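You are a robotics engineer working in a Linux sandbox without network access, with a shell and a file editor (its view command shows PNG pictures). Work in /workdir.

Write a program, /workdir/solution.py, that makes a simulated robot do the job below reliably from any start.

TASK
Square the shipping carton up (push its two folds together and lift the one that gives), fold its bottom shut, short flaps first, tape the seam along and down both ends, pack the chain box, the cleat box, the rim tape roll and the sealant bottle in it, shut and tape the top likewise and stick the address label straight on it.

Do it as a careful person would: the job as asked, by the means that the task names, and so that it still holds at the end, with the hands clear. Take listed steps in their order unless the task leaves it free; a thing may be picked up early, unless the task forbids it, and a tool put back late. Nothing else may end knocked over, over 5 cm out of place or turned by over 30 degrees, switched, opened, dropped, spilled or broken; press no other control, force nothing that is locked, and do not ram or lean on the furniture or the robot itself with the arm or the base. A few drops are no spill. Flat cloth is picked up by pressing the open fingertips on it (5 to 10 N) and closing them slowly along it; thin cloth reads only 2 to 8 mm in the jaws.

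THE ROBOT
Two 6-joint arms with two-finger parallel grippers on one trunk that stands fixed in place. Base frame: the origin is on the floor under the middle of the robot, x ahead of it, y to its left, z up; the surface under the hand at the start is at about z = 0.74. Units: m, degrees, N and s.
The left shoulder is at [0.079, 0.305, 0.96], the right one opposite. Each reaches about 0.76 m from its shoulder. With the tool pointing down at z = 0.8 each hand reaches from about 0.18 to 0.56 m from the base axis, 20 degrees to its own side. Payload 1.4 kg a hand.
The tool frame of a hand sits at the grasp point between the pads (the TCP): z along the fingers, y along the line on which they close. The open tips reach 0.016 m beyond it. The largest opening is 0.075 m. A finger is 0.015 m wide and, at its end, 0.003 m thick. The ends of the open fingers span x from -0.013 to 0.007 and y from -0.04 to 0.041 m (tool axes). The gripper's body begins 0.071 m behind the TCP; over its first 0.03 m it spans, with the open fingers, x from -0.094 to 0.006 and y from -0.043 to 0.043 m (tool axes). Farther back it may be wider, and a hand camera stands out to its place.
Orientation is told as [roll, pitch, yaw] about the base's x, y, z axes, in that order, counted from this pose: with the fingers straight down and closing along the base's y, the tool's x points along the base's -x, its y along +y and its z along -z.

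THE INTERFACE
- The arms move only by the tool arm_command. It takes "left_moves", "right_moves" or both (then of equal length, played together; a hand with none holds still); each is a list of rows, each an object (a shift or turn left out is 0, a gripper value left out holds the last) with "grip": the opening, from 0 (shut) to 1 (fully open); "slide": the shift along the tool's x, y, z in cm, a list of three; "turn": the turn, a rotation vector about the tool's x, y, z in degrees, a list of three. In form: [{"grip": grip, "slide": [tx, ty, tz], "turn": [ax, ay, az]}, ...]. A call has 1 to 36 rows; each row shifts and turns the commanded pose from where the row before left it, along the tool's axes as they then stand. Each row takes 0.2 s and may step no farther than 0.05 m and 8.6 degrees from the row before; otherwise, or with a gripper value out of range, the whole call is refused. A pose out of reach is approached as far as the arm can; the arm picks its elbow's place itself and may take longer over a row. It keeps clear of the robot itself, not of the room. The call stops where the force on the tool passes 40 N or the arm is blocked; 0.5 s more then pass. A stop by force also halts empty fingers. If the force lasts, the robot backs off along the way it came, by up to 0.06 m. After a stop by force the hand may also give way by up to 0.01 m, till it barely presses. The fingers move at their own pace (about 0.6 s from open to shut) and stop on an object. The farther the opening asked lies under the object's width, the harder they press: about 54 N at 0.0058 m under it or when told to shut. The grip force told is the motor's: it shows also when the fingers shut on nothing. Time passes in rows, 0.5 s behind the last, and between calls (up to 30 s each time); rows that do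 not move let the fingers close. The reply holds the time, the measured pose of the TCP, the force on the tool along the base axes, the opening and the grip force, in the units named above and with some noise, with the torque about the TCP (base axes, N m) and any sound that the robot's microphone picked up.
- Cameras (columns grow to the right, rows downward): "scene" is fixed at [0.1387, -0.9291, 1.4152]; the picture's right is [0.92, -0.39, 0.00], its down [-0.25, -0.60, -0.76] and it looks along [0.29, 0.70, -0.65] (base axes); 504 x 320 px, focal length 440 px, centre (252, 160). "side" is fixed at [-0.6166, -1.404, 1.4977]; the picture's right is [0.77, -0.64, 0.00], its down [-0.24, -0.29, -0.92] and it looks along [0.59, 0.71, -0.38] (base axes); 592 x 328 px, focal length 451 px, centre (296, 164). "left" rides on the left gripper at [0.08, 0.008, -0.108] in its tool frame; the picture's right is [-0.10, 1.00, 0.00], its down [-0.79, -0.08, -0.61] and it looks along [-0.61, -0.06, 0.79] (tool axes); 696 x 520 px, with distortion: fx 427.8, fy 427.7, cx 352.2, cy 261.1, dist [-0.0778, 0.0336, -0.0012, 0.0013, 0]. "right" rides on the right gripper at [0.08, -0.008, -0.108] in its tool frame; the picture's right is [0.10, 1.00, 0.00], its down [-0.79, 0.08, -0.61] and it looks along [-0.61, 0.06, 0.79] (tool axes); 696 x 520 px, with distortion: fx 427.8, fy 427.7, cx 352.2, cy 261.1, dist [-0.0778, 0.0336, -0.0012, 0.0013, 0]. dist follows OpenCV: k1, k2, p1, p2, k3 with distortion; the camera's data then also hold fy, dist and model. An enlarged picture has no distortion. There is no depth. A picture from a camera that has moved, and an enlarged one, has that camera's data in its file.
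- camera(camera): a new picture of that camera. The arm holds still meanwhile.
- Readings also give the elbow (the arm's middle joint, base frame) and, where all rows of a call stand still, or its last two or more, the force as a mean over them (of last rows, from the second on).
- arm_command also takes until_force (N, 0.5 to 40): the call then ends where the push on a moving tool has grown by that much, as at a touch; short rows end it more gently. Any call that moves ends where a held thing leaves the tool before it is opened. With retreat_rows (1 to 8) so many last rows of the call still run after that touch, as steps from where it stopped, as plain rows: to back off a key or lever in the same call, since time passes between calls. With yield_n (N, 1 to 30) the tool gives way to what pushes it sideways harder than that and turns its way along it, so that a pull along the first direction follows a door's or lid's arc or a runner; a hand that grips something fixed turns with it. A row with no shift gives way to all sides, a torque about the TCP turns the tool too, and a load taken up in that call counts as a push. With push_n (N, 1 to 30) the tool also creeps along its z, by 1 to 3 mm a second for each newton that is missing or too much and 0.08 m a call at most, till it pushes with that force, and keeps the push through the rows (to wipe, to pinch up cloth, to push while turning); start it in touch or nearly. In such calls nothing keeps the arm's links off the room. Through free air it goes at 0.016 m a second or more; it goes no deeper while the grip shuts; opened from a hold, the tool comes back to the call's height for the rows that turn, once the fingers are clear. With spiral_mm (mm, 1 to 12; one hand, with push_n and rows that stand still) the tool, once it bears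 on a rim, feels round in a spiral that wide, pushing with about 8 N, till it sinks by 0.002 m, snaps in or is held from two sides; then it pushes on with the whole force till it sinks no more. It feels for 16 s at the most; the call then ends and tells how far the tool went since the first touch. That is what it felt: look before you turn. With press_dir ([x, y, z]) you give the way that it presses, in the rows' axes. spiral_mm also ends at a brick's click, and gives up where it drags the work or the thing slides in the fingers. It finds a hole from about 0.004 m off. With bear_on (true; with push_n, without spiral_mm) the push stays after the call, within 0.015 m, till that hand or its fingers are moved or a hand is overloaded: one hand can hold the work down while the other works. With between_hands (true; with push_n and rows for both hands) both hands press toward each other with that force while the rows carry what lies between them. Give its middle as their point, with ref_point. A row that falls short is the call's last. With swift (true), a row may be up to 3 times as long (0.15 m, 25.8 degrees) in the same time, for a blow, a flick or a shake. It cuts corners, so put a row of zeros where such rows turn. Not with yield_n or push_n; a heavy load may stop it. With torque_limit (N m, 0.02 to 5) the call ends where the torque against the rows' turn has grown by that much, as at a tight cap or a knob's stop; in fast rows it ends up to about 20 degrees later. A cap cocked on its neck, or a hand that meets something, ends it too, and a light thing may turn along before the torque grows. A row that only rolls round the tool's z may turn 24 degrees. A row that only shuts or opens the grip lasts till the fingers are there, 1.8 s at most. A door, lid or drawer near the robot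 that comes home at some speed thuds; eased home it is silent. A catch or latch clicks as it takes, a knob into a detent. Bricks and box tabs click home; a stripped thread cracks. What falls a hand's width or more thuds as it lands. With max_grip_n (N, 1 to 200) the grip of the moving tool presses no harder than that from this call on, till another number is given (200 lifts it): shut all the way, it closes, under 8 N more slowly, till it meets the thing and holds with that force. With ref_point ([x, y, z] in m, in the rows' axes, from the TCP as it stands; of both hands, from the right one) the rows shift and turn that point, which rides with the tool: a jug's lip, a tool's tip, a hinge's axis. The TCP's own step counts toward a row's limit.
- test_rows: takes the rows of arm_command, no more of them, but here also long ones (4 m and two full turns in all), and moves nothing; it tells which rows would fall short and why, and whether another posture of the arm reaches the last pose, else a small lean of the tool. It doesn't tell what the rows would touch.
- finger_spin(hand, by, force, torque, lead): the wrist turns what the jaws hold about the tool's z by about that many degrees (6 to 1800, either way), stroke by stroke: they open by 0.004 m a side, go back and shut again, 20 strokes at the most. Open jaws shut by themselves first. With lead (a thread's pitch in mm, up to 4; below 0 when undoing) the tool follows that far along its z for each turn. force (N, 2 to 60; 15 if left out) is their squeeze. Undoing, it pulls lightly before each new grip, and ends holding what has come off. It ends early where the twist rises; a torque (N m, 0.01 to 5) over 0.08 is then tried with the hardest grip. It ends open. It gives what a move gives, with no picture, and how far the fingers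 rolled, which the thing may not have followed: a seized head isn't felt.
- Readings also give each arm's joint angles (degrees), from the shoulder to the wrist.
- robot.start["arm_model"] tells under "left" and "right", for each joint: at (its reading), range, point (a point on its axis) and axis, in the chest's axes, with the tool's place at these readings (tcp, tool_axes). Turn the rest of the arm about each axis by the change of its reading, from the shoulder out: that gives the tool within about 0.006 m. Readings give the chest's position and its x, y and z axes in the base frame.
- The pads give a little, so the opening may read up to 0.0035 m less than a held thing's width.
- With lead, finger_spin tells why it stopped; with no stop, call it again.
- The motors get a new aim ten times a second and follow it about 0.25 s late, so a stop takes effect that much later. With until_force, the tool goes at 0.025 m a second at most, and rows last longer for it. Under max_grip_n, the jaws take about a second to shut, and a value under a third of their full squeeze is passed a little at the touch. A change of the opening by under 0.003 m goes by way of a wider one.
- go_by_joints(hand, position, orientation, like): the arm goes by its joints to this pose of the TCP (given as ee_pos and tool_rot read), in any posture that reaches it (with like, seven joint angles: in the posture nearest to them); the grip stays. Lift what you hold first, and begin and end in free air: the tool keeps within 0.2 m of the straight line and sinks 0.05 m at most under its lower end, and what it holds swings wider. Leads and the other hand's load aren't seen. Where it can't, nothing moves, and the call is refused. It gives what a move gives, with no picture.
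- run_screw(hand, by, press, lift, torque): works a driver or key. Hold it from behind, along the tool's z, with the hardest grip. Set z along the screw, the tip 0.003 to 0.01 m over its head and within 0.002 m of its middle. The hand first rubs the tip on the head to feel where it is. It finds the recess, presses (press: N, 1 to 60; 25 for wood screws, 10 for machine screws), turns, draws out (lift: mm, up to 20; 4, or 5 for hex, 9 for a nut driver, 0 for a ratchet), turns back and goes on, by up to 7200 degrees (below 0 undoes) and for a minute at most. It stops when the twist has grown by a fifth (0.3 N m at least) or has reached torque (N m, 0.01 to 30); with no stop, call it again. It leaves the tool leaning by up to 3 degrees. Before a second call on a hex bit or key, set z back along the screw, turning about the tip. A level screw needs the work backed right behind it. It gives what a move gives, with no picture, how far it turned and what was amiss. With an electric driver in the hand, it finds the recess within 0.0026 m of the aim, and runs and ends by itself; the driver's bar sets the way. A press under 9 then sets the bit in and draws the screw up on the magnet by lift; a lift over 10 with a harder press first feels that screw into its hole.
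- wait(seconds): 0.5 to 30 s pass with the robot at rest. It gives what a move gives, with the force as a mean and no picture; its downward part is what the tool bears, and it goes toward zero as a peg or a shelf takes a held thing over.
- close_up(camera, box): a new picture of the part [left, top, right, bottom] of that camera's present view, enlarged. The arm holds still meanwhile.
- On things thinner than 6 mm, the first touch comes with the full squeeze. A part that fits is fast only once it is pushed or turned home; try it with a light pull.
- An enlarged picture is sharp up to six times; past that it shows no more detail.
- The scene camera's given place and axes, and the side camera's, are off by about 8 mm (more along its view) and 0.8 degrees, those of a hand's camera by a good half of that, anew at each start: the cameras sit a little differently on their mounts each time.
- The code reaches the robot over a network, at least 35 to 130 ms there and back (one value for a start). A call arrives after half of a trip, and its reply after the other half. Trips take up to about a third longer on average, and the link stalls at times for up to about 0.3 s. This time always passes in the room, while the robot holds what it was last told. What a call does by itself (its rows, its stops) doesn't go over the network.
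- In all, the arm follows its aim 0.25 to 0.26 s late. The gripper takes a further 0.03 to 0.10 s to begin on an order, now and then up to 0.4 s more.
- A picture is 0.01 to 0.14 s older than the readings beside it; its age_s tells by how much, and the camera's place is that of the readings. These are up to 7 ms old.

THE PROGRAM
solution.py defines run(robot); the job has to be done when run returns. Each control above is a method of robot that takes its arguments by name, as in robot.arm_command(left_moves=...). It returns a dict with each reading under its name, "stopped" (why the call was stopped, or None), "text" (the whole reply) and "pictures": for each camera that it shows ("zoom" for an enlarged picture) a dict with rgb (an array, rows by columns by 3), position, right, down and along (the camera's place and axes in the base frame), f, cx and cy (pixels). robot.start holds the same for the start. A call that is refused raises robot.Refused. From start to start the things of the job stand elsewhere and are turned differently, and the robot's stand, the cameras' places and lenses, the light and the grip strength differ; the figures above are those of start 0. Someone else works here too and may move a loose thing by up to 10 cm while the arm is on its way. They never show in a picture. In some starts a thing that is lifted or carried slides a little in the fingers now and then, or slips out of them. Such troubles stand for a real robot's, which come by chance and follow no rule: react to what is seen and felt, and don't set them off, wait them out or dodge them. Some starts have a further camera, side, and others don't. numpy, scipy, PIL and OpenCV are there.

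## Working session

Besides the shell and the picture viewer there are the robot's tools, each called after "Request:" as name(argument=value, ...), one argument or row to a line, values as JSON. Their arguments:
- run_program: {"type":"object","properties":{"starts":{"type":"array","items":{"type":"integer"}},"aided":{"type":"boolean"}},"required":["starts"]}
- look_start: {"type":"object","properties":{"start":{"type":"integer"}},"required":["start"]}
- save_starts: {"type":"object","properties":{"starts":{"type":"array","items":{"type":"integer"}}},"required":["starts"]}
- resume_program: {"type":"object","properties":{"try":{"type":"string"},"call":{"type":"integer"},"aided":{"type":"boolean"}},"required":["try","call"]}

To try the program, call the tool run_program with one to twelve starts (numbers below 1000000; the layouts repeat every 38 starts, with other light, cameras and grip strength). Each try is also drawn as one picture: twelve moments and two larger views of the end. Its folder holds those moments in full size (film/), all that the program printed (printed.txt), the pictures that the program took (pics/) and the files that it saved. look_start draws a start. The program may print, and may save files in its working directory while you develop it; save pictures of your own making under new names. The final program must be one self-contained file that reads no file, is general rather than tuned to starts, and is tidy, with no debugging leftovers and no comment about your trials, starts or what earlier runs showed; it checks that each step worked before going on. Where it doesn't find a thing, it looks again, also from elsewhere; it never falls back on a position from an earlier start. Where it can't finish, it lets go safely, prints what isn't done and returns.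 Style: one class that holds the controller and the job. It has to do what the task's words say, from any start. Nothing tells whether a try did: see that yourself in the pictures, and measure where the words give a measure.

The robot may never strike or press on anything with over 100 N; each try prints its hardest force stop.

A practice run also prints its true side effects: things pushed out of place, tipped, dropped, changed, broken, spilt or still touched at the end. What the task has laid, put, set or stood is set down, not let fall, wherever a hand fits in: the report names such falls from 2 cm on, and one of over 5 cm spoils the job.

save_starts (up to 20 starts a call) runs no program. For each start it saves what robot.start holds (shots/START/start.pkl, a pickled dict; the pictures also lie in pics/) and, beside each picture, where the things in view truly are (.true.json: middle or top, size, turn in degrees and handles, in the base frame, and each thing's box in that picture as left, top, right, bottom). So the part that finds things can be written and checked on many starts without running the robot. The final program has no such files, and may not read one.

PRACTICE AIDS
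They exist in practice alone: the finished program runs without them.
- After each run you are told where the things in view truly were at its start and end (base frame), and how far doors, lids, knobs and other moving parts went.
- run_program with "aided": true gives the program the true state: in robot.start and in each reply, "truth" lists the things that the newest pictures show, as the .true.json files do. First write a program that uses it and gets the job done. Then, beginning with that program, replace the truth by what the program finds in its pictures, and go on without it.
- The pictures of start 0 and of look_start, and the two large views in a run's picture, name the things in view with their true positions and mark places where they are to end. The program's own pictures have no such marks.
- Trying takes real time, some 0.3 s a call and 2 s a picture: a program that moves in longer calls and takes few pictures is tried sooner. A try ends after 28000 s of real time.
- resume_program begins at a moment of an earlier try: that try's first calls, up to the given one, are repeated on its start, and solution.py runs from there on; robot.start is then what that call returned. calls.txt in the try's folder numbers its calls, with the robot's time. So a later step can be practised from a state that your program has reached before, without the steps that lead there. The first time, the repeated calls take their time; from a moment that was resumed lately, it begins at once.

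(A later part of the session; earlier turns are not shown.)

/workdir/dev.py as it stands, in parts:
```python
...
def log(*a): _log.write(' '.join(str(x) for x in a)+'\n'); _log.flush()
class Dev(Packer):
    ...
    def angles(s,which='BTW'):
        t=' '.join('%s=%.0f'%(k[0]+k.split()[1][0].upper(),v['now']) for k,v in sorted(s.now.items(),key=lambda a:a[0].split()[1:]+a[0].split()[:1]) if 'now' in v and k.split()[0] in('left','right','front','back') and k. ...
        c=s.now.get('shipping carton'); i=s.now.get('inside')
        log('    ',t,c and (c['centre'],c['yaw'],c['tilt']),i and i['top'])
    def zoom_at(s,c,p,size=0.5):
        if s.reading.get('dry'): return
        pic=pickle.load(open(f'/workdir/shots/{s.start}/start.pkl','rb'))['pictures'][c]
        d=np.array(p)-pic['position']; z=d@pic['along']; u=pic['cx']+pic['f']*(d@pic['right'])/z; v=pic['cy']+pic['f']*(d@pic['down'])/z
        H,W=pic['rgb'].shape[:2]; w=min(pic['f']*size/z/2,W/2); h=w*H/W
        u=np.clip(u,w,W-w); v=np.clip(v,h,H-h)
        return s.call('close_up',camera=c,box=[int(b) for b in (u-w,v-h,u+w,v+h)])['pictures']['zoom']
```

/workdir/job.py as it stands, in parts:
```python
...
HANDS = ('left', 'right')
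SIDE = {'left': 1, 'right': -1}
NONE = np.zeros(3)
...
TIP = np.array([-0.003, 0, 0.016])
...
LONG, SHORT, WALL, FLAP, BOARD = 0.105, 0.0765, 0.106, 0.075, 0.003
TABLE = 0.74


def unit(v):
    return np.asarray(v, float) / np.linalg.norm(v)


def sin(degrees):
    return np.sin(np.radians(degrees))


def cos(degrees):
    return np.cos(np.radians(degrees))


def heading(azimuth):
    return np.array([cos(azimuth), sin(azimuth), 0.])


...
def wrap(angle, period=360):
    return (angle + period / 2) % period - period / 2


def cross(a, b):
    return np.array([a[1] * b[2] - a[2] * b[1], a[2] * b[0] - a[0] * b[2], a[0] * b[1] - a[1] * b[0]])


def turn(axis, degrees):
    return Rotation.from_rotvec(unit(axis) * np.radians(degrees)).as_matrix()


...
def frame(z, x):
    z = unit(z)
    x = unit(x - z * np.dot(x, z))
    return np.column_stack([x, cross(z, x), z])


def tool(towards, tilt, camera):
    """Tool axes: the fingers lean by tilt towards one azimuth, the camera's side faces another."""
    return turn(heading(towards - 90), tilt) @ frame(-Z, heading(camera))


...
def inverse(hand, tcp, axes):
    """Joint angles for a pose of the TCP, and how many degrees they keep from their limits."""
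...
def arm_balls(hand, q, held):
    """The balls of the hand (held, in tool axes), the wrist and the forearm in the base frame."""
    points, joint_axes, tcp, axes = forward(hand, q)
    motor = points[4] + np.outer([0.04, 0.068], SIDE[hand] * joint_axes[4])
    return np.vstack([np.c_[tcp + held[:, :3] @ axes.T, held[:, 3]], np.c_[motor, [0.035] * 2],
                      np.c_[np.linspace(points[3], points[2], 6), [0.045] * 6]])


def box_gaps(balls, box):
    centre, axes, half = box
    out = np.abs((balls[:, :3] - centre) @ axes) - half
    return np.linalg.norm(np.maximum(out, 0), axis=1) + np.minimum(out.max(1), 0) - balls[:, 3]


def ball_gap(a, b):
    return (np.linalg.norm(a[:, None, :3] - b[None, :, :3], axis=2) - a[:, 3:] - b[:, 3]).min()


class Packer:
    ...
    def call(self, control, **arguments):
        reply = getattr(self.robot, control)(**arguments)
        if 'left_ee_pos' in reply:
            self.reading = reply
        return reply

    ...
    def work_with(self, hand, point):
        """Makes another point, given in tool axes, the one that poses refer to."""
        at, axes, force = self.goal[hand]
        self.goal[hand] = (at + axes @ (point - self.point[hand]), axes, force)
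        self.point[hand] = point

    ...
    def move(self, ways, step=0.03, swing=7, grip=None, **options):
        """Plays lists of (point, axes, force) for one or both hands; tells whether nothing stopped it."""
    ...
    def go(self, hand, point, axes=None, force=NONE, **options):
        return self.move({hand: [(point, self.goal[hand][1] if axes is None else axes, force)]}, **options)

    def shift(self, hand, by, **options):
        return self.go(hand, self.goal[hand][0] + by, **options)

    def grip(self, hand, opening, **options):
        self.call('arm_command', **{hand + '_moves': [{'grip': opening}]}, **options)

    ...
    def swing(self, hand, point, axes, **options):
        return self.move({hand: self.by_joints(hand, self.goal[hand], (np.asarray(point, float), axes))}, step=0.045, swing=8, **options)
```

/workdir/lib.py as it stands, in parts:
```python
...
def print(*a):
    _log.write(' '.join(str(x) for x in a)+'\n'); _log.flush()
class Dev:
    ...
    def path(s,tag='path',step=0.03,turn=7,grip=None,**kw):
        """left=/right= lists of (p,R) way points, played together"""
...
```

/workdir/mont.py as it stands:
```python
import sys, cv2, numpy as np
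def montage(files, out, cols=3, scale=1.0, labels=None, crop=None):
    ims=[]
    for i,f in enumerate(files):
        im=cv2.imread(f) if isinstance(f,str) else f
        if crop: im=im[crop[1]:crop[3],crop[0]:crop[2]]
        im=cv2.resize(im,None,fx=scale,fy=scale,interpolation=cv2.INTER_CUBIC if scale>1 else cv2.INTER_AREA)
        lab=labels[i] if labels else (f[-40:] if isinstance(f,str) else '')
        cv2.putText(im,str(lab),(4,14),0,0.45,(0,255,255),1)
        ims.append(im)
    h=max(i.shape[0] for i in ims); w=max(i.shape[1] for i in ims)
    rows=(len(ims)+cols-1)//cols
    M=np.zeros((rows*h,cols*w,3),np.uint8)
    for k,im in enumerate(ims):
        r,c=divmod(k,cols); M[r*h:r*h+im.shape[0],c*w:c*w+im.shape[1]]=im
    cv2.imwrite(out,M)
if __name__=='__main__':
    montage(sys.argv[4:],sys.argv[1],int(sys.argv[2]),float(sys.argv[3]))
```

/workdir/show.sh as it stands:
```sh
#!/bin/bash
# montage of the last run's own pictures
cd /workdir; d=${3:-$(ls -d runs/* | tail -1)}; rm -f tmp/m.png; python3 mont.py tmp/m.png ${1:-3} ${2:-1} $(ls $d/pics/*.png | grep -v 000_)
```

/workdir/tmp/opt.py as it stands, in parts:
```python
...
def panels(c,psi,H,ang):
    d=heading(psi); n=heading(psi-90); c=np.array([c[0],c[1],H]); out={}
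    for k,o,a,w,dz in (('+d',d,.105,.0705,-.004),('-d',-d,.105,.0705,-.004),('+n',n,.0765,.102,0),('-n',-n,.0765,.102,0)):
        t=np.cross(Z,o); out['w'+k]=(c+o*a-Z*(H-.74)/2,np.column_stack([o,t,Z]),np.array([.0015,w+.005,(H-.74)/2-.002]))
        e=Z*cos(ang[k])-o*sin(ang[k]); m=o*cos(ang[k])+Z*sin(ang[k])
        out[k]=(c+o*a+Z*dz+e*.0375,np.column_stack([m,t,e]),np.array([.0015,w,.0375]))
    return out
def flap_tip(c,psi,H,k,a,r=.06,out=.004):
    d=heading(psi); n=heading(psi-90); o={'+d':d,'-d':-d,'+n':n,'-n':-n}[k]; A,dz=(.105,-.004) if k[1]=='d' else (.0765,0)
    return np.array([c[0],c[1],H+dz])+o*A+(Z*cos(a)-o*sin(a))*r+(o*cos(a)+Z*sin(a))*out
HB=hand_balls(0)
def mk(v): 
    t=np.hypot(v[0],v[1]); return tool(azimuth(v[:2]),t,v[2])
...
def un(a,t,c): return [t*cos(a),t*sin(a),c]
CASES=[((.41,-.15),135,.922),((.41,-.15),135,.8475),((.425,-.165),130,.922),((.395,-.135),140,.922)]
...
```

```bash
cd /workdir; cat > tmp/opt2.py <<'EOF'
from opt import *
import opt
def cost(V,a,r,side,verbose=False):
    res=[]; worst={}
    for c,psi,H in CASES:
        pan=panels(c,psi,H,{'+d':a,'-d':a,'+n':0,'-n':0}); Bs=[]; own=('+d','-d')
        for i,h in enumerate(HANDS):
            R=turn(Z,psi-135)@mk(V[i]); tip=flap_tip(c,psi,H,own[i],a,r)+heading(psi-90)*side
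            q,m=inverse(h,tip-R@TIP,R); B=arm_balls(h,q,HB); Bs.append(B)
            oth=min(box_gaps(B,b).min() for k,b in pan.items() if k not in (own[i],'w'+own[i]))
            g=np.minimum(box_gaps(B,pan[own[i]]),box_gaps(B,pan['w'+own[i]]))
            vals=dict(m=m,oth=oth*1e3,body=g[24:].min()*1e3,fing=np.delete(g[:24],[0,12]).min()*1e3)
            res+=[max(20-m,0),max(22-vals['oth'],0),max(12-vals['body'],0),2*max(1-vals['fing'],0)]
            for k,vv in vals.items(): worst[h[0]+k]=min(worst.get(h[0]+k,999),round(vv))
        hh=ball_gap(*Bs)*1e3; res.append(max(25-hh,0)); worst['hh']=min(worst.get('hh',999),round(hh))
    if verbose: print(a,[np.round([v[:2]@heading(135)[:2],v[:2]@heading(45)[:2],wrap(v[2]-135)]).astype(int).tolist() for v in V],worst)
    return np.array(res)
for r,side in ((.06,0),(.052,0),(.06,-.01)) if sys.argv[1]=='a' else ((.066,0),(.06,.01)):
    print(r,side); x=np.ravel([un(315,18,135),un(115,18,300)])
    for a in (150,135,120,100,80,60,30,0):
        x0=x.copy(); o=least_squares(lambda x:np.r_[cost(x.reshape(2,3),a,r,side),.15*(x-x0)],x,max_nfev=30,x_scale=10); x=o.x; cost(x.reshape(2,3),a,r,side,True)
EOF
cd tmp; python3 opt2.py a > a.txt & python3 opt2.py b > b.txt; wait; cat a.txt b.txt | tr -d "'"
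```

```text
0.06 0
150 [[-24, -6, -2], [20, 12, 152]] {lm: 39, loth: 21, lbody: 16, lfing: -2, rm: 18, roth: 17, rbody: 20, rfing: -2, hh: 20}
135 [[-33, -4, 0], [25, 14, 147]] {lm: 50, loth: 22, lbody: 22, lfing: 1, rm: 17, roth: 16, rbody: 25, rfing: 3, hh: 24}
120 [[-42, -4, -1], [25, 16, 142]] {lm: 60, loth: 22, lbody: 28, lfing: 5, rm: 17, roth: 17, rbody: 38, rfing: 12, hh: 24}
100 [[-51, -4, 0], [20, 16, 134]] {lm: 64, loth: 22, lbody: 38, lfing: 11, rm: 18, roth: 20, rbody: 60, rfing: 23, hh: 25}
80 [[-51, -4, 0], [18, 19, 133]] {lm: 64, loth: 24, lbody: 58, lfing: 21, rm: 20, roth: 22, rbody: 71, rfing: 22, hh: 25}
60 [[-51, -4, 0], [16, 21, 134]] {lm: 63, loth: 30, lbody: 72, lfing: 23, rm: 20, roth: 31, rbody: 63, rfing: 17, hh: 37}
30 [[-51, -4, 0], [13, 25, 134]] {lm: 59, loth: 51, lbody: 73, lfing: 16, rm: 20, roth: 43, rbody: 53, rfing: 11, hh: 78}
0 [[-51, -4, 0], [11, 27, 134]] {lm: 52, loth: 65, lbody: 66, lfing: 12, rm: 20, roth: 45, rbody: 47, rfing: 9, hh: 135}
0.052 0
150 [[-23, -7, -6], [19, 12, 153]] {lm: 37, loth: 20, lbody: 24, lfing: -2, rm: 16, roth: 18, rbody: 27, rfing: -1, hh: 21}
135 [[-30, -5, -5], [24, 13, 151]] {lm: 47, loth: 22, lbody: 30, lfing: 3, rm: 15, roth: 17, rbody: 33, rfing: 5, hh: 25}
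120 [[-39, -6, -4], [21, 13, 147]] {lm: 58, loth: 21, lbody: 34, lfing: 7, rm: 17, roth: 18, rbody: 46, rfing: 14, hh: 25}
100 [[-48, -6, -4], [16, 14, 139]] {lm: 64, loth: 21, lbody: 43, lfing: 13, rm: 19, roth: 21, rbody: 66, rfing: 25, hh: 25}
80 [[-48, -6, -4], [14, 16, 139]] {lm: 65, loth: 23, lbody: 61, lfing: 22, rm: 20, roth: 23, rbody: 71, rfing: 19, hh: 25}
60 [[-48, -6, -4], [13, 18, 139]] {lm: 64, loth: 29, lbody: 73, lfing: 22, rm: 20, roth: 30, rbody: 61, rfing: 11, hh: 36}
30 [[-48, -6, -4], [10, 21, 139]] {lm: 61, loth: 48, lbody: 70, lfing: 10, rm: 20, roth: 40, rbody: 47, rfing: 3, hh: 72}
0 [[-48, -6, -4], [9, 23, 140]] {lm: 54, loth: 64, lbody: 59, lfing: 4, rm: 20, roth: 41, rbody: 41, rfing: 2, hh: 122}
0.06 -0.01
150 [[-23, -4, 0], [20, 7, 151]] {lm: 37, loth: 26, lbody: 17, lfing: -2, rm: 16, roth: 16, rbody: 18, rfing: -3, hh: 19}
135 [[-34, -2, -1], [24, 11, 140]] {lm: 52, loth: 21, lbody: 22, lfing: 1, rm: 15, roth: 14, rbody: 25, rfing: 4, hh: 26}
120 [[-40, -2, 0], [25, 12, 138]] {lm: 57, loth: 22, lbody: 30, lfing: 6, rm: 13, roth: 14, rbody: 36, rfing: 12, hh: 23}
100 [[-57, -2, 4], [17, 13, 126]] {lm: 57, loth: 24, lbody: 31, lfing: 7, rm: 19, roth: 18, rbody: 62, rfing: 23, hh: 36}
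80 [[-57, -2, 4], [14, 16, 126]] {lm: 58, loth: 25, lbody: 52, lfing: 18, rm: 20, roth: 22, rbody: 73, rfing: 21, hh: 33}
60 [[-57, -2, 4], [12, 19, 127]] {lm: 57, loth: 31, lbody: 70, lfing: 25, rm: 20, roth: 32, rbody: 66, rfing: 16, hh: 46}
30 [[-57, -2, 4], [9, 22, 127]] {lm: 53, loth: 53, lbody: 76, lfing: 17, rm: 20, roth: 37, rbody: 56, rfing: 10, hh: 87}
0 [[-57, -2, 4], [7, 24, 127]] {lm: 46, loth: 60, lbody: 69, lfing: 12, rm: 20, roth: 39, rbody: 52, rfing: 8, hh: 143}
0.066 0
150 [[-26, -5, -2], [21, 13, 151]] {lm: 42, loth: 22, lbody: 11, lfing: -3, rm: 19, roth: 17, rbody: 14, rfing: -3, hh: 19}
135 [[-35, -3, 0], [28, 13, 149]] {lm: 53, loth: 22, lbody: 16, lfing: 0, rm: 15, roth: 17, rbody: 19, rfing: 2, hh: 23}
120 [[-49, -4, 1], [24, 14, 147]] {lm: 64, loth: 22, lbody: 17, lfing: 1, rm: 18, roth: 17, rbody: 37, rfing: 13, hh: 24}
100 [[-61, -4, 0], [18, 13, 141]] {lm: 55, loth: 22, lbody: 25, lfing: 5, rm: 19, roth: 21, rbody: 65, rfing: 25, hh: 25}
80 [[-62, -4, 0], [16, 17, 141]] {lm: 54, loth: 24, lbody: 47, lfing: 16, rm: 20, roth: 22, rbody: 71, rfing: 23, hh: 25}
60 [[-62, -4, 0], [14, 20, 141]] {lm: 53, loth: 30, lbody: 66, lfing: 25, rm: 20, roth: 33, rbody: 65, rfing: 20, hh: 39}
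30 [[-62, -4, 0], [11, 23, 141]] {lm: 49, loth: 53, lbody: 76, lfing: 22, rm: 20, roth: 46, rbody: 57, rfing: 17, hh: 82}
0 [[-62, -4, 0], [9, 26, 141]] {lm: 41, loth: 67, lbody: 71, lfing: 18, rm: 20, roth: 48, rbody: 52, rfing: 14, hh: 144}
0.06 0.01
150 [[-24, 1, 0], [20, 18, 152]] {lm: 39, loth: 21, lbody: 18, lfing: -2, rm: 17, roth: 19, rbody: 18, rfing: -2, hh: 20}
135 [[-33, 4, 3], [27, 19, 149]] {lm: 51, loth: 21, lbody: 23, lfing: 1, rm: 18, roth: 19, rbody: 25, rfing: 2, hh: 28}
120 [[-37, 3, 3], [30, 19, 146]] {lm: 52, loth: 22, lbody: 33, lfing: 8, rm: 16, roth: 19, rbody: 34, rfing: 9, hh: 24}
100 [[-47, 5, 1], [24, 20, 138]] {lm: 64, loth: 27, lbody: 42, lfing: 13, rm: 20, roth: 22, rbody: 58, rfing: 21, hh: 25}
80 [[-48, 5, 1], [22, 23, 137]] {lm: 63, loth: 28, lbody: 61, lfing: 22, rm: 20, roth: 22, rbody: 68, rfing: 24, hh: 25}
60 [[-48, 5, 1], [20, 25, 138]] {lm: 62, loth: 35, lbody: 73, lfing: 22, rm: 20, roth: 30, rbody: 60, rfing: 18, hh: 36}
30 [[-48, 5, 1], [17, 29, 138]] {lm: 65, loth: 55, lbody: 72, lfing: 15, rm: 20, roth: 41, rbody: 49, rfing: 13, hh: 77}
0 [[-48, 5, 1], [15, 31, 138]] {lm: 58, loth: 59, lbody: 64, lfing: 11, rm: 20, roth: 43, rbody: 42, rfing: 8, hh: 133}
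```

```bash
cd /workdir; python3 - <<'EOF'
s=open('job.py').read()
s=s.replace('''def tool(towards, tilt, camera):
    """Tool axes: the fingers lean by tilt towards one azimuth, the camera's side faces another."""
    return turn(heading(towards - 90), tilt) @ frame(-Z, heading(camera))
''','''def tool(bearing, along, across, camera):
    """Tool axes: the fingers lean along a bearing and to the right of it; the camera's side is turned from it."""
    lean = heading(bearing) * along + heading(bearing - 90) * across
    return Rotation.from_rotvec(cross(lean, Z), degrees=True).as_matrix() @ frame(-Z, heading(bearing + camera))


def blend(table, key):
    """The row of a table {key: values} at this key, interpolated."""
    return [np.interp(key, list(table), column) for column in zip(*table.values())]
''')
s=s.replace('''TABLE = 0.74
''','''TABLE = 0.74
SPOT, SEAM = np.array([0.41, -0.15, TABLE]), 135

# How the hands lean (see tool, told from the seam) while they fold the flaps, by the flaps' angle.
SHORT_LEANS = {'left': {0: (-45, 0, 0), 100: (-48, 0, 0), 150: (-24, -2, 0)},
               'right': {0: (13, 29, 136), 100: (22, 18, 136), 135: (26, 16, 148), 150: (20, 15, 152)}}
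LONG_LEANS = {'left': {0: (-45, -20, -28), 90: (-40, -21, -26)}, 'right': {0: (5, 45, 151), 90: (7, 47, 158)}}
''')
s+='''
    # ---- the carton ----

    def stand_up(self, hinge, bearing):
        """Pinches the upper flap of the lying carton (its hinge, and the way from there into the carton) and stands it on the spot."""
        def pinch(bearing, pitch):
            return frame(heading(bearing) * cos(pitch) - Z * sin(pitch), heading(bearing - 90))

        def over(foot, bearing, tilt, pitch):
            at = foot + heading(bearing) * (width * sin(tilt) - length * cos(tilt)) + Z * (length * sin(tilt) + width * cos(tilt))
            return at - pinch(bearing, pitch)[:, 2] * 0.048, pinch(bearing, pitch)

        length, width = WALL + FLAP, 2 * SHORT
        self.work_with('right', NONE)
        axes = pinch(bearing, 30)
        at = hinge - heading(bearing) * 0.05
        self.swing('right', at - axes[:, 2] * 0.07, axes, grip={'right': 0.8})
        self.go('right', at, step=0.012)
        self.grip('right', 0)
        start = hinge + heading(bearing) * length - Z * width
        end, last = SPOT - heading(SEAM - 90) * SHORT, SEAM - 90
        way = [over(start + (end - start) * a + Z * lift, bearing + (last - bearing) * b, tilt, pitch)
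               for a, b, lift, tilt, pitch in ((0.05, 0, 0, 15, 33), (0.25, 0.1, 0.01, 30, 42), (0.6, 0.5, 0.015, 42, 53),
                                               (1, 1, 0.012, 52, 63), (1, 1, 0, 62, 68), (1, 1, 0, 78, 74), (1, 1, 0, 90, 80))]
        self.move({'right': way}, step=0.015, swing=4)
        self.grip('right', 0.45)
        self.shift('right', -self.goal['right'][1][:, 2] * 0.055)
        self.work_with('right', TIP)

    def on_flap(self, hand, long, angle, force=0., away=0.004):
        """Pose and force of a fingertip on the outside of this hand's long or short flap."""
        centre, seam, top = self.carton
        if long:
            out, hinge, radius, leans = heading(seam - 90) * SIDE[hand], SHORT, 0.055, LONG_LEANS
        else:
            out, hinge, radius, leans = heading(seam) * SIDE[hand], LONG, 0.06, SHORT_LEANS
            centre, top = centre + heading(seam - 90) * 0.005, top - 0.004
        along, normal = Z * cos(angle) - out * sin(angle), out * cos(angle) + Z * sin(angle)
        return (np.r_[centre[:2], top] + out * hinge + along * radius + normal * away,
                tool(seam, *blend(leans[hand], angle)), -normal * force)

    def fold(self, long, angles, force, **options):
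        return self.move({hand: [self.on_flap(hand, long, a, min(force, a / 6), **options) for a in angles] for hand in HANDS}, step=0.008)

    def reach_flaps(self, long):
        for hand in HANDS:
            at, axes, _ = self.on_flap(hand, long, 0, away=0.025)
            self.swing(hand, at + Z * 0.045, axes, grip={hand: 0})
        self.fold(long, [0], 0, away=0.025)
'''
open('job.py','w').write(s)
s=open('dev.py').read()
s+='''    def true_carton(s):
        """standing carton from truth"""
        T=s.now; c=T.get('shipping carton')
        W=[T[k+' wall']['centre'] for k in('left','right') if k+' wall' in T]
        yaw=c['yaw']; seam=135+wrap(yaw-135,180); n=heading(seam-90); f=np.array(c['centre'])
        if len(W)==2: ctr=np.mean(W,0)
        else: ctr=f+n*SHORT*np.sign((SPOT-f)@n)
        s.carton=(np.r_[ctr[:2],TABLE],seam,f[2]+WALL/2); log('carton',s.carton)
'''
open('dev.py','w').write(s)
EOF
cat > solution.py <<'EOF'
import sys; sys.path.insert(0,'/workdir')
from dev import *
import job
def run(robot):
    d=Dev(robot,37,'021_start37'); job.SPOT[1]=-.165
    d.shift('right',[-.05,-.05,.06])
    d.stand_up(np.array([.47,-.1636,.891]),0); d.angles(); d.true_carton(); c=d.carton[0]+Z*.17
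    d.shift('right',heading(-45)*.13+Z*.01)
    d.reach_flaps(False); d.zoom_at('side',c,.6)
    for a in ([0,10,20,30],[45,60,75,90],[105,120,135,146]):
        d.fold(False,a,4); d.angles('BW')
    d.zoom_at('side',c,.6); d.call('wait',seconds=8)
    d.fold(False,[130,110,90,70,45],0,away=.012); d.angles('BW')
    d.fold(False,[20],0,away=.05); d.true_carton(); d.zoom_at('side',c,.6)
EOF
cat > l.sh <<'EOF'
#!/bin/bash
cd /workdir; d=${2:-$(ls -d runs/* | tail -1)}; echo $d; cut -c1-${1:-200} $d/log.txt
EOF
chmod +x l.sh
```

```text
(no output)
```

Request:
resume_program(
  try="021_start37",
  call=26,
  aided=true,
)

```text
start 37: the program ran to its end; ended at 92 s after 20 calls; force stops 0; side effects: none; picture: runs/031_start37/film.png
truly, at the start (base frame, m): shipping carton middle [0.515, -0.165, 0.742], turned -90.0 degrees; chain box middle [0.539, 0.225, 0.754], turned -13.0 degrees; shipping carton inside top [0.468, -0.165, 0.818], turned -90.0 degrees; cleat box middle [0.376, 0.013, 0.753], turned -174.0 degrees; rim tape roll middle [0.598, -0.029, 0.753], turned -8.0 degrees; sealant bottle middle [0.329, 0.147, 0.777], turned -115.0 degrees; address label middle [0.59, 0.11, 0.815], turned -90.0 degrees; shipping carton front bottom flap middle [0.424, -0.165, 0.742], turned to 0.0 degrees (shut 90.0, open 0.0); shipping carton left bottom flap middle [0.428, -0.135, 0.748], turned to 0.0 degrees (shut 90.0, open 0.0); shipping carton back bottom flap middle [0.424, -0.315, 0.751], turned to 0.0 degrees (shut 90.0, open 0.0); shipping carton right bottom flap middle [0.428, -0.345, 0.744], turned to -0.0 degrees (shut 90.0, open 0.0); shipping carton left wall middle [0.515, -0.135, 0.748], turned to 2.0 degrees (shut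 90.0, open 0.0); shipping carton back wall middle [0.515, -0.315, 0.751], turned to 178.0 degrees (shut 90.0, open 0.0); shipping carton right wall middle [0.515, -0.345, 0.744], turned to 2.0 degrees (shut 90.0, open 0.0); pad pin middle [0.465, 0.348, 0.766], turned 14.0 degrees; shipping carton left top flap middle [0.602, -0.135, 0.748], turned to 0.0 degrees (shut 90.0, open 0.0)
truly, at the end (base frame, m): shipping carton middle [0.359, -0.226, 0.869], turned -45.0 degrees; chain box middle [0.539, 0.225, 0.754], turned -13.0 degrees; shipping carton inside top [0.413, -0.171, 0.916], turned -45.0 degrees; cleat box middle [0.376, 0.013, 0.753], turned -174.0 degrees; rim tape roll middle [0.6, 0.01, 0.753], turned -5.0 degrees; sealant bottle middle [0.329, 0.147, 0.777], turned -115.0 degrees; address label middle [0.59, 0.11, 0.815], turned -90.0 degrees; shipping carton right bottom flap middle [0.466, -0.22, 0.918], turned to 90.0 degrees (shut 90.0, open 0.0); shipping carton left bottom flap middle [0.366, -0.126, 0.917], turned to 91.4 degrees (shut 90.0, open 0.0); shipping carton left wall middle [0.34, -0.098, 0.869], turned to 87.5 degrees (shut 90.0, open 0.0); shipping carton right wall middle [0.492, -0.248, 0.869], turned to 87.5 degrees (shut 90.0, open 0.0); shipping carton front bottom flap middle [0.359, -0.226, 0.96], turned to -1.5 degrees (shut 90.0, open 0.0); shipping carton back bottom flap middle [0.472, -0.12, 0.96], turned to -1.7 degrees (shut 90.0, open 0.0); shipping carton back wall middle [0.472, -0.121, 0.869], turned to 92.5 degrees (shut 90.0, open 0.0); shipping carton left top flap middle [0.34, -0.098, 0.782], turned to 0.9 degrees (shut 90.0, open 0.0); shipping carton right top flap middle [0.492, -0.248, 0.782], turned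 to -0.0 degrees (shut 90.0, open 0.0)
truly, parts that move: shipping carton front bottom flap turns from 90 (shut) to 0 (open) degrees: 0 at the start, -1.5 to 1.1 on the way, -1.5 at the end; shipping carton left bottom flap turns from 90 (shut) to 0 (open) degrees: 0 at the start, 0 to 151.8 on the way, 91.4 at the end; shipping carton back bottom flap turns from 90 (shut) to 0 (open) degrees: 0 at the start, -21.7 to 7.9 on the way, -1.7 at the end; shipping carton right bottom flap turns from 90 (shut) to 0 (open) degrees: -0 at the start, -0 to 149.3 on the way, 90 at the end; shipping carton left wall turns from 90 (shut) to 0 (open) degrees: 2 at the start, 2 to 87.5 on the way, 87.5 at the end; shipping carton back wall turns from 90 (shut) to 0 (open) degrees: 178 at the start, 92.5 to 178 on the way, 92.5 at the end; shipping carton right wall turns from 90 (shut) to 0 (open) degrees: 2 at the start, 2 to 87.5 on the way, 87.5 at the end; shipping carton left top flap turns from 90 (shut) to 0 (open) degrees: 0 at the start, 0 to 0.9 on the way, 0.9 at the end
```

```bash
cd /workdir; ./l.sh;  ./show.sh 2 0.7
```

```text
runs/031_start37
resumed 38.2 41.8
[1 43s] run:6 |r [0.465 -0.297 0.99 ] e[0 0 -2] a0 F[0 0 1] w0
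[2 48s] stand_up:294 |r [0.359 -0.165 0.924] e[-1 -1 -2] a0 F[0 0 1] w60
[3 50s] stand_up:295 |r [0.419 -0.164 0.891] e[-1 -1 0] a0 F[1 0 -1] w60
[5 59s] stand_up:302 |r [0.454 -0.12 0.967] e[-4 -3 -1] a1 F[0 0 0] w3
   !! margin 0 right [  14  -23  116   63   77 -118]
[7 61s] stand_up:304 |r [0.449 -0.127 1.017] e[-2 -3 -5] a0 F[-1 0 2] w34
     bB=1 fB=1 lB=0 rB=-0 bT=0 bW=97 lW=83 rW=83 ([0.352, -0.221, 0.869], -45.0, 90) [0.406, -0.166, 0.916]
carton (array([ 0.412 , -0.1725,  0.74  ]), 135.0, np.float64(0.922))
[8 62s] run:8 |r [0.56 -0.211 1.023] e[17 0 6] a7 F[-2 0 0] w34
   !! margin -5 right [  13   41   37   93   85 -122]
[9 65s] reach_flaps:325 |l [0.323 -0.077 1.024] e[-1 0 1] a0 F[0 0 0] w0
[10 68s] reach_flaps:325 |r [0.507 -0.26 1.021] e[0 1 -2] a1 F[0 0 1] w0
   !! margin -5 right [  11   40   39   93   83 -119]
[11 70s] fold:320 |l [0.323 -0.078 0.979] e[0 -1 1] a0 F[0 0 0] w0 |r [0.508 -0.261 0.976] e[1 -1 -2] a0 F[0 0 0] w0
   !! margin 7 right [ -2  28  60  81  60 -90]
[13 72s] fold:320 |l [0.355 -0.112 0.972] e[-5 1 0] a0 F[3 -3 -3] w0 |r [0.48 -0.229 0.972] e[9 -5 0] a2 F[-5 3 -2] w0
     bB=0 fB=-1 lB=28 rB=20 bW=97 lW=83 rW=83 ([0.352, -0.218, 0.869], -44.0, 90) [0.405, -0.163, 0.916]
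[14 75s] fold:320 |l [0.382 -0.14 0.925] e[-2 -3 3] a1 F[0 0 -4] w0 |r [0.459 -0.209 0.924] e[12 -8 2] a3 F[-2 1 -4] w0
     bB=-2 fB=-2 lB=90 rB=87 bW=92 lW=88 rW=88 ([0.359, -0.226, 0.869], -45.0, 90) [0.413, -0.171, 0.916]
[15 77s] fold:320 |l [0.368 -0.125 0.871] e[0 -4 0] a1 F[-3 4 -1] w0 |r [0.462 -0.223 0.868] e[-1 -6 -2] a1 F[3 -1 -2] w0
     bB=-2 fB=-2 lB=151 rB=149 bW=92 lW=88 rW=88 ([0.359, -0.226, 0.869], -45.0, 90) [0.413, -0.171, 0.916]
[18 90s] fold:320 |l [0.367 -0.12 0.967] e[2 -2 -2] a0 F[-1 2 1] w0 |r [0.465 -0.219 0.968] e[0 0 -1] a0 F[0 0 0] w0
     bB=-2 fB=-2 lB=91 rB=90 bW=92 lW=88 rW=88 ([0.359, -0.226, 0.869], -45.0, 90) [0.413, -0.171, 0.916]
[19 92s] fold:320 |l [0.323 -0.076 0.989] e[0 0 -2] a0 F[0 0 1] w0 |r [0.507 -0.263 0.993] e[-1 -1 1] a0 F[0 0 -1] w0
   !! margin 8 right [ -2  30  62  80  60 -91]
carton (array([ 0.416, -0.173,  0.74 ]), 135.0, np.float64(0.922))
```

View /workdir/tmp/m.png

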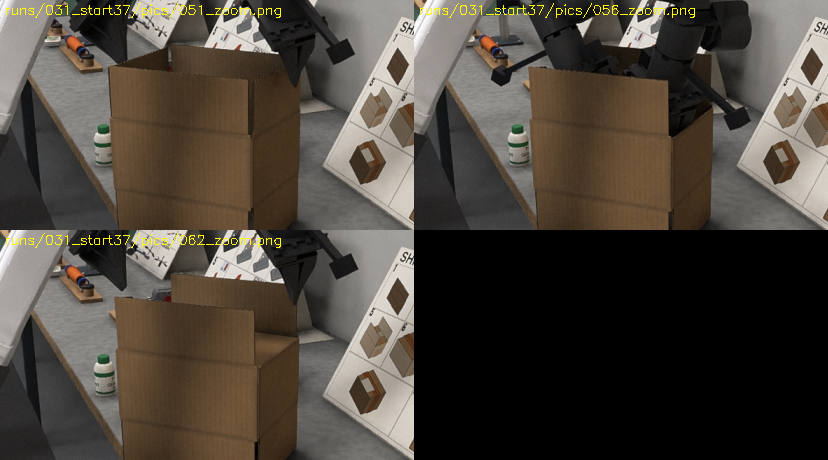

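```bash
cd /workdir
cat > solution.py <<'EOF'
import sys; sys.path.insert(0,'/workdir')
from dev import *
import job
def run(robot):
    d=Dev(robot,37,'031_start37'); c=d.carton[0]+Z*.17; D=heading(135); N=heading(45)
    for h in HANDS:
        at,ax,_=d.on_flap(h,True,0,away=.025)
        d.swing(h,at+D*SIDE[h]*.145+Z*.01,ax)
    d.fold(True,[0],0,away=.025); d.zoom_at('side',c,.6)
    for a in ([0,10,20,30],[45,60],[75,90]):
        d.fold(True,a,7); d.angles('BW')
    d.zoom_at('side',c,.6); d.call('wait',seconds=8)
    d.fold(True,[75,60,45],0,away=.015); d.angles('BW'); d.true_carton()
    d.shift('right',-N*.1+Z*.03)
    top=np.r_[d.carton[0][:2],.9235]; R=tool(135,-40,0,0); p=top+D*.065
    d.go('left',p+Z*.075,R,grip={'left':.7}); d.zoom_at('side',c,.6)
    d.move({'left':[(p+Z*.035,R),(p+Z*.015,R,-Z*8),(p,R,-Z*15)]},step=.005); d.angles('BWT'); d.zoom_at('side',c,.6)
EOF
```

```text
(no output)
```

Request:
resume_program(
  try="031_start37",
  call=46,
  aided=true,
)

```text
start 37: the program ran to its end; ended at 123 s after 15 calls; force stops 0; side effects: none; picture: runs/032_start37/film.png
truly, at the start (base frame, m): shipping carton middle [0.515, -0.165, 0.742], turned -90.0 degrees; chain box middle [0.539, 0.225, 0.754], turned -13.0 degrees; shipping carton inside top [0.468, -0.165, 0.818], turned -90.0 degrees; cleat box middle [0.376, 0.013, 0.753], turned -174.0 degrees; rim tape roll middle [0.598, -0.029, 0.753], turned -8.0 degrees; sealant bottle middle [0.329, 0.147, 0.777], turned -115.0 degrees; address label middle [0.59, 0.11, 0.815], turned -90.0 degrees; shipping carton front bottom flap middle [0.424, -0.165, 0.742], turned to 0.0 degrees (shut 90.0, open 0.0); shipping carton left bottom flap middle [0.428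, -0.135, 0.748], turned to 0.0 degrees (shut 90.0, open 0.0); shipping carton back bottom flap middle [0.424, -0.315, 0.751], turned to 0.0 degrees (shut 90.0, open 0.0); shipping carton right bottom flap middle [0.428, -0.345, 0.744], turned to -0.0 degrees (shut 90.0, open 0.0); shipping carton left wall middle [0.515, -0.135, 0.748], turned to 2.0 degrees (shut 90.0, open 0.0); shipping carton back wall middle [0.515, -0.315, 0.751], turned to 178.0 degrees (shut 90.0, open 0.0); shipping carton right wall middle [0.515, -0.345, 0.744], turned to 2.0 degrees (shut 90.0, open 0.0); pad pin middle [0.465, 0.348, 0.766], turned 14.0 degrees; shipping carton left top flap middle [0.602, -0.135, 0.748], turned to 0.0 degrees (shut 90.0, open 0.0)
truly, at the end (base frame, m): shipping carton middle [0.295, -0.344, 0.869], turned -6.0 degrees; chain box middle [0.539, 0.225, 0.754], turned -13.0 degrees; shipping carton inside top [0.303, -0.268, 0.916], turned -6.0 degrees; cleat box middle [0.376, 0.013, 0.753], turned -174.0 degrees; rim tape roll middle [0.6, 0.01, 0.753], turned -5.0 degrees; sealant bottle middle [0.329, 0.147, 0.777], turned -115.0 degrees; address label middle [0.59, 0.11, 0.815], turned -90.0 degrees; shipping carton front bottom flap middle [0.298, -0.316, 0.947], turned to 48.4 degrees (shut 90.0, open 0.0); shipping carton back wall middle [0.319, -0.193, 0.869], turned to 92.6 degrees (shut 90.0, open 0.0); shipping carton back bottom flap middle [0.318, -0.198, 0.96], turned to 8.9 degrees (shut 90.0, open 0.0); shipping carton left bottom flap middle [0.238, -0.262, 0.917], turned to 91.2 degrees (shut 90.0, open 0.0); shipping carton back top flap middle [0.319, -0.192, 0.778], turned to -0.5 degrees (shut 90.0, open 0.0); shipping carton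 right bottom flap middle [0.375, -0.275, 0.918], turned to 89.9 degrees (shut 90.0, open 0.0); shipping carton left wall middle [0.2, -0.256, 0.869], turned to 87.4 degrees (shut 90.0, open 0.0); shipping carton right wall middle [0.413, -0.28, 0.869], turned to 87.4 degrees (shut 90.0, open 0.0); shipping carton left top flap middle [0.201, -0.256, 0.782], turned to 0.8 degrees (shut 90.0, open 0.0)
truly, parts that move: shipping carton front bottom flap turns from 90 (shut) to 0 (open) degrees: 0 at the start, -1.5 to 90.3 on the way, 48.4 at the end; shipping carton left bottom flap turns from 90 (shut) to 0 (open) degrees: 0 at the start, 0 to 151.8 on the way, 91.2 at the end; shipping carton back bottom flap turns from 90 (shut) to 0 (open) degrees: 0 at the start, -21.7 to 22.8 on the way, 8.9 at the end; shipping carton right bottom flap turns from 90 (shut) to 0 (open) degrees: -0 at the start, -0 to 149.3 on the way, 89.9 at the end; shipping carton left wall turns from 90 (shut) to 0 (open) degrees: 2 at the start, 2 to 87.6 on the way, 87.4 at the end; shipping carton back wall turns from 90 (shut) to 0 (open) degrees: 178 at the start, 92.4 to 178 on the way, 92.6 at the end; shipping carton right wall turns from 90 (shut) to 0 (open) degrees: 2 at the start, 2 to 87.6 on the way, 87.4 at the end; shipping carton left top flap turns from 90 (shut) to 0 (open) degrees: 0 at the start, 0 to 0.9 on the way, 0.8 at the end
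```

```bash
cd /workdir; ./l.sh;  python3 mont.py tmp/m.png 2 0.7 $(ls $(ls -d runs/* | tail -1)/pics/*.png | tail -4)
```

```text
runs/032_start37
resumed 91.8 91.9
[21 94s] run:8 |l [0.385 0. 0.985] e[-1 -1 -2] a0 F[-1 1 1] w0
[22 96s] run:8 |r [0.444 -0.348 0.985] e[-3 -1 -2] a5 F[1 0 0] w0
   !! margin -4 right [ -23    2  106   56   47 -122]
[23 100s] fold:320 |l [0.488 -0.1 0.979] e[1 1 2] a0 F[0 0 0] w0 |r [0.345 -0.246 0.977] e[1 -1 0] a0 F[0 0 0] w0
   !! margin -4 right [ -22    1  108   55   47 -122]
[25 103s] fold:320 |l [0.459 -0.131 0.974] e[6 5 2] a1 F[-4 -3 -3] w0 |r [0.375 -0.212 0.972] e[-4 -2 0] a1 F[7 5 -5] w0
     bB=16 fB=21 lB=91 rB=90 bW=93 lW=87 rW=87 ([0.359, -0.226, 0.869], -44.0, 90) [0.412, -0.171, 0.916]
[26 104s] fold:320 |l [0.459 -0.138 0.954] e[21 13 1] a4 F[-6 -3 -6] w0 |r [0.39 -0.196 0.948] e[-4 -1 -5] a2 F[4 3 -6] w0
     bB=23 fB=63 lB=91 rB=90 bW=93 lW=87 rW=87 ([0.355, -0.23, 0.869], -44.0, 90) [0.408, -0.175, 0.916]
[27 106s] fold:320 |l [0.442 -0.141 0.904] e[10 17 -22] a4 F[-3 0 -4] w0 |r [0.401 -0.193 0.921] e[1 -5 -5] a2 F[-2 0 -4] w0
     bB=15 fB=90 lB=91 rB=90 bW=92 lW=88 rW=88 ([0.337, -0.257, 0.869], -40.0, 90) [0.386, -0.198, 0.916]
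[30 116s] fold:320 |l [0.45 -0.138 0.967] e[0 1 -5] a0 F[-1 1 1] w0 |r [0.381 -0.206 0.97 ] e[0 1 -1] a0 F[-1 0 1] w0
     bB=9 fB=50 lB=91 rB=90 bW=93 lW=87 rW=87 ([0.331, -0.26, 0.869], -40.0, 90) [0.381, -0.201, 0.916]
carton (array([ 0.3835, -0.2035,  0.74  ]), 140.0, np.float64(0.922))
[31 118s] run:14 |r [0.308 -0.279 0.999] e[-3 -1 -3] a5 F[0 0 0] w0
   !! margin -4 right [ -20  -33  129   66   46 -122]
[32 119s] run:16 |l [0.338 -0.158 0.997] e[0 0 -1] a0 F[0 0 0] w52
[34 123s] run:17 |l [0.311 -0.116 0.844] e[-27 41 -80] a15 F[-1 1 0] w52
     bB=9 fB=48 lB=91 rB=90 bT=-0 lT=1 bW=93 lW=87 rW=87 ([0.295, -0.344, 0.869], -6.0, 90) [0.303, -0.268, 0.916]
```

View /workdir/tmp/m.png

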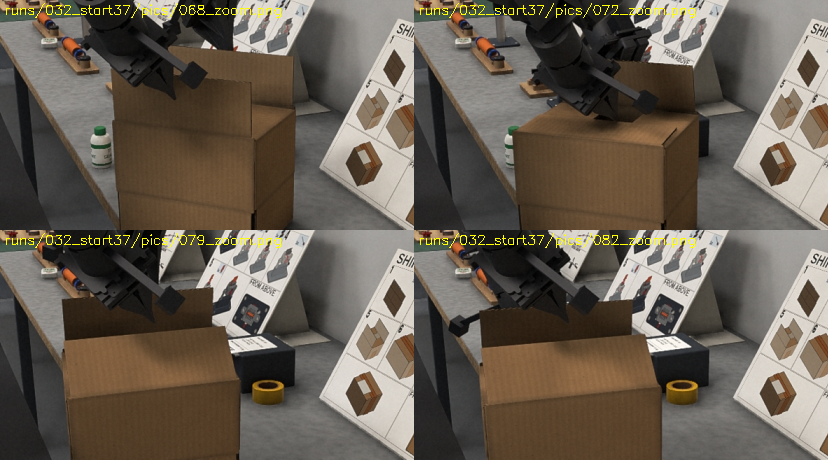

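```bash
cd /workdir
cat > tmp/opt3.py <<'EOF'
from opt import *
def cost(v,h,k,a,r,other,verbose=False):
    res=[]; worst={}
    for c,psi,H in CASES:
      for aa in a:
        ang={kk:other.get(kk,aa) for kk in('+d','-d','+n','-n')}
        pan=panels(c,psi,H,ang); R=tool(psi,*v); tip=flap_tip(c,psi,H,k,aa,r,.006)
        q,m=inverse(h,tip-R@TIP,R); B=arm_balls(h,q,HB)
        oth=min(box_gaps(B,b).min() for kk,b in pan.items() if kk not in (k,'w'+k))
        g=np.minimum(box_gaps(B,pan[k]),box_gaps(B,pan['w'+k]))
        vals=dict(m=m,oth=oth*1e3,body=g[24:].min()*1e3,fing=np.delete(g[:24],[0,12]).min()*1e3)
        res+=[max(30-m,0),max(15-vals['oth'],0),max(18-vals['body'],0),2*max(4-vals['fing'],0)]
        for kk,vv in vals.items(): worst[kk]=min(worst.get(kk,999),round(vv))
    if verbose: print(h,k,a,r,np.round(v).astype(int).tolist(),worst)
    return np.array(res)
for h,k,x0,other in (('left','+n',(-40,-25,-28),{'+d':90,'-d':90,'-n':0}),('right','-n',(5,45,140),{'+d':90,'-d':90,'+n':0}),('right','-n',(-20,40,90),{'+d':90,'-d':90,'+n':0}),
                     ('left','+d',(-45,0,0),{'+n':0,'-n':0,'-d':0}),('right','-d',(25,25,136),{'+n':0,'-n':0,'+d':0})):
    for a,r in (([0],.005),([0,30,55],.064)):
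        x0=np.array(x0,float); o=least_squares(lambda x:np.r_[cost(x,h,k,a,r,other),.1*(x-x0)],x0,max_nfev=30,x_scale=10); cost(o.x,h,k,a,r,other,True)
EOF
cd tmp; python3 opt3.py | tr -d "'"
```

```text
left +n [0] 0.005 [-45, -42, -23] {m: 30, oth: 24, body: 18, fing: 4}
left +n [0, 30, 55] 0.064 [-47, -24, -29] {m: 30, oth: 50, body: 35, fing: 9}
right -n [0] 0.005 [25, 57, 132] {m: 26, oth: 31, body: 38, fing: 3}
right -n [0, 30, 55] 0.064 [5, 45, 140] {m: 30, oth: 57, body: 71, fing: 10}
right -n [0] 0.005 [-1, 34, 110] {m: 32, oth: 33, body: 19, fing: -1}
right -n [0, 30, 55] 0.064 [-19, 39, 90] {m: 30, oth: 54, body: 56, fing: 12}
left +d [0] 0.005 [-35, 0, -1] {m: 58, oth: 42, body: 22, fing: 1}
left +d [0, 30, 55] 0.064 [-45, 0, 0] {m: 56, oth: 41, body: 70, fing: 15}
right -d [0] 0.005 [25, 25, 136] {m: 11, oth: 14, body: 2, fing: -7}
right -d [0, 30, 55] 0.064 [12, 36, 136] {m: 30, oth: 15, body: 41, fing: 10}
```

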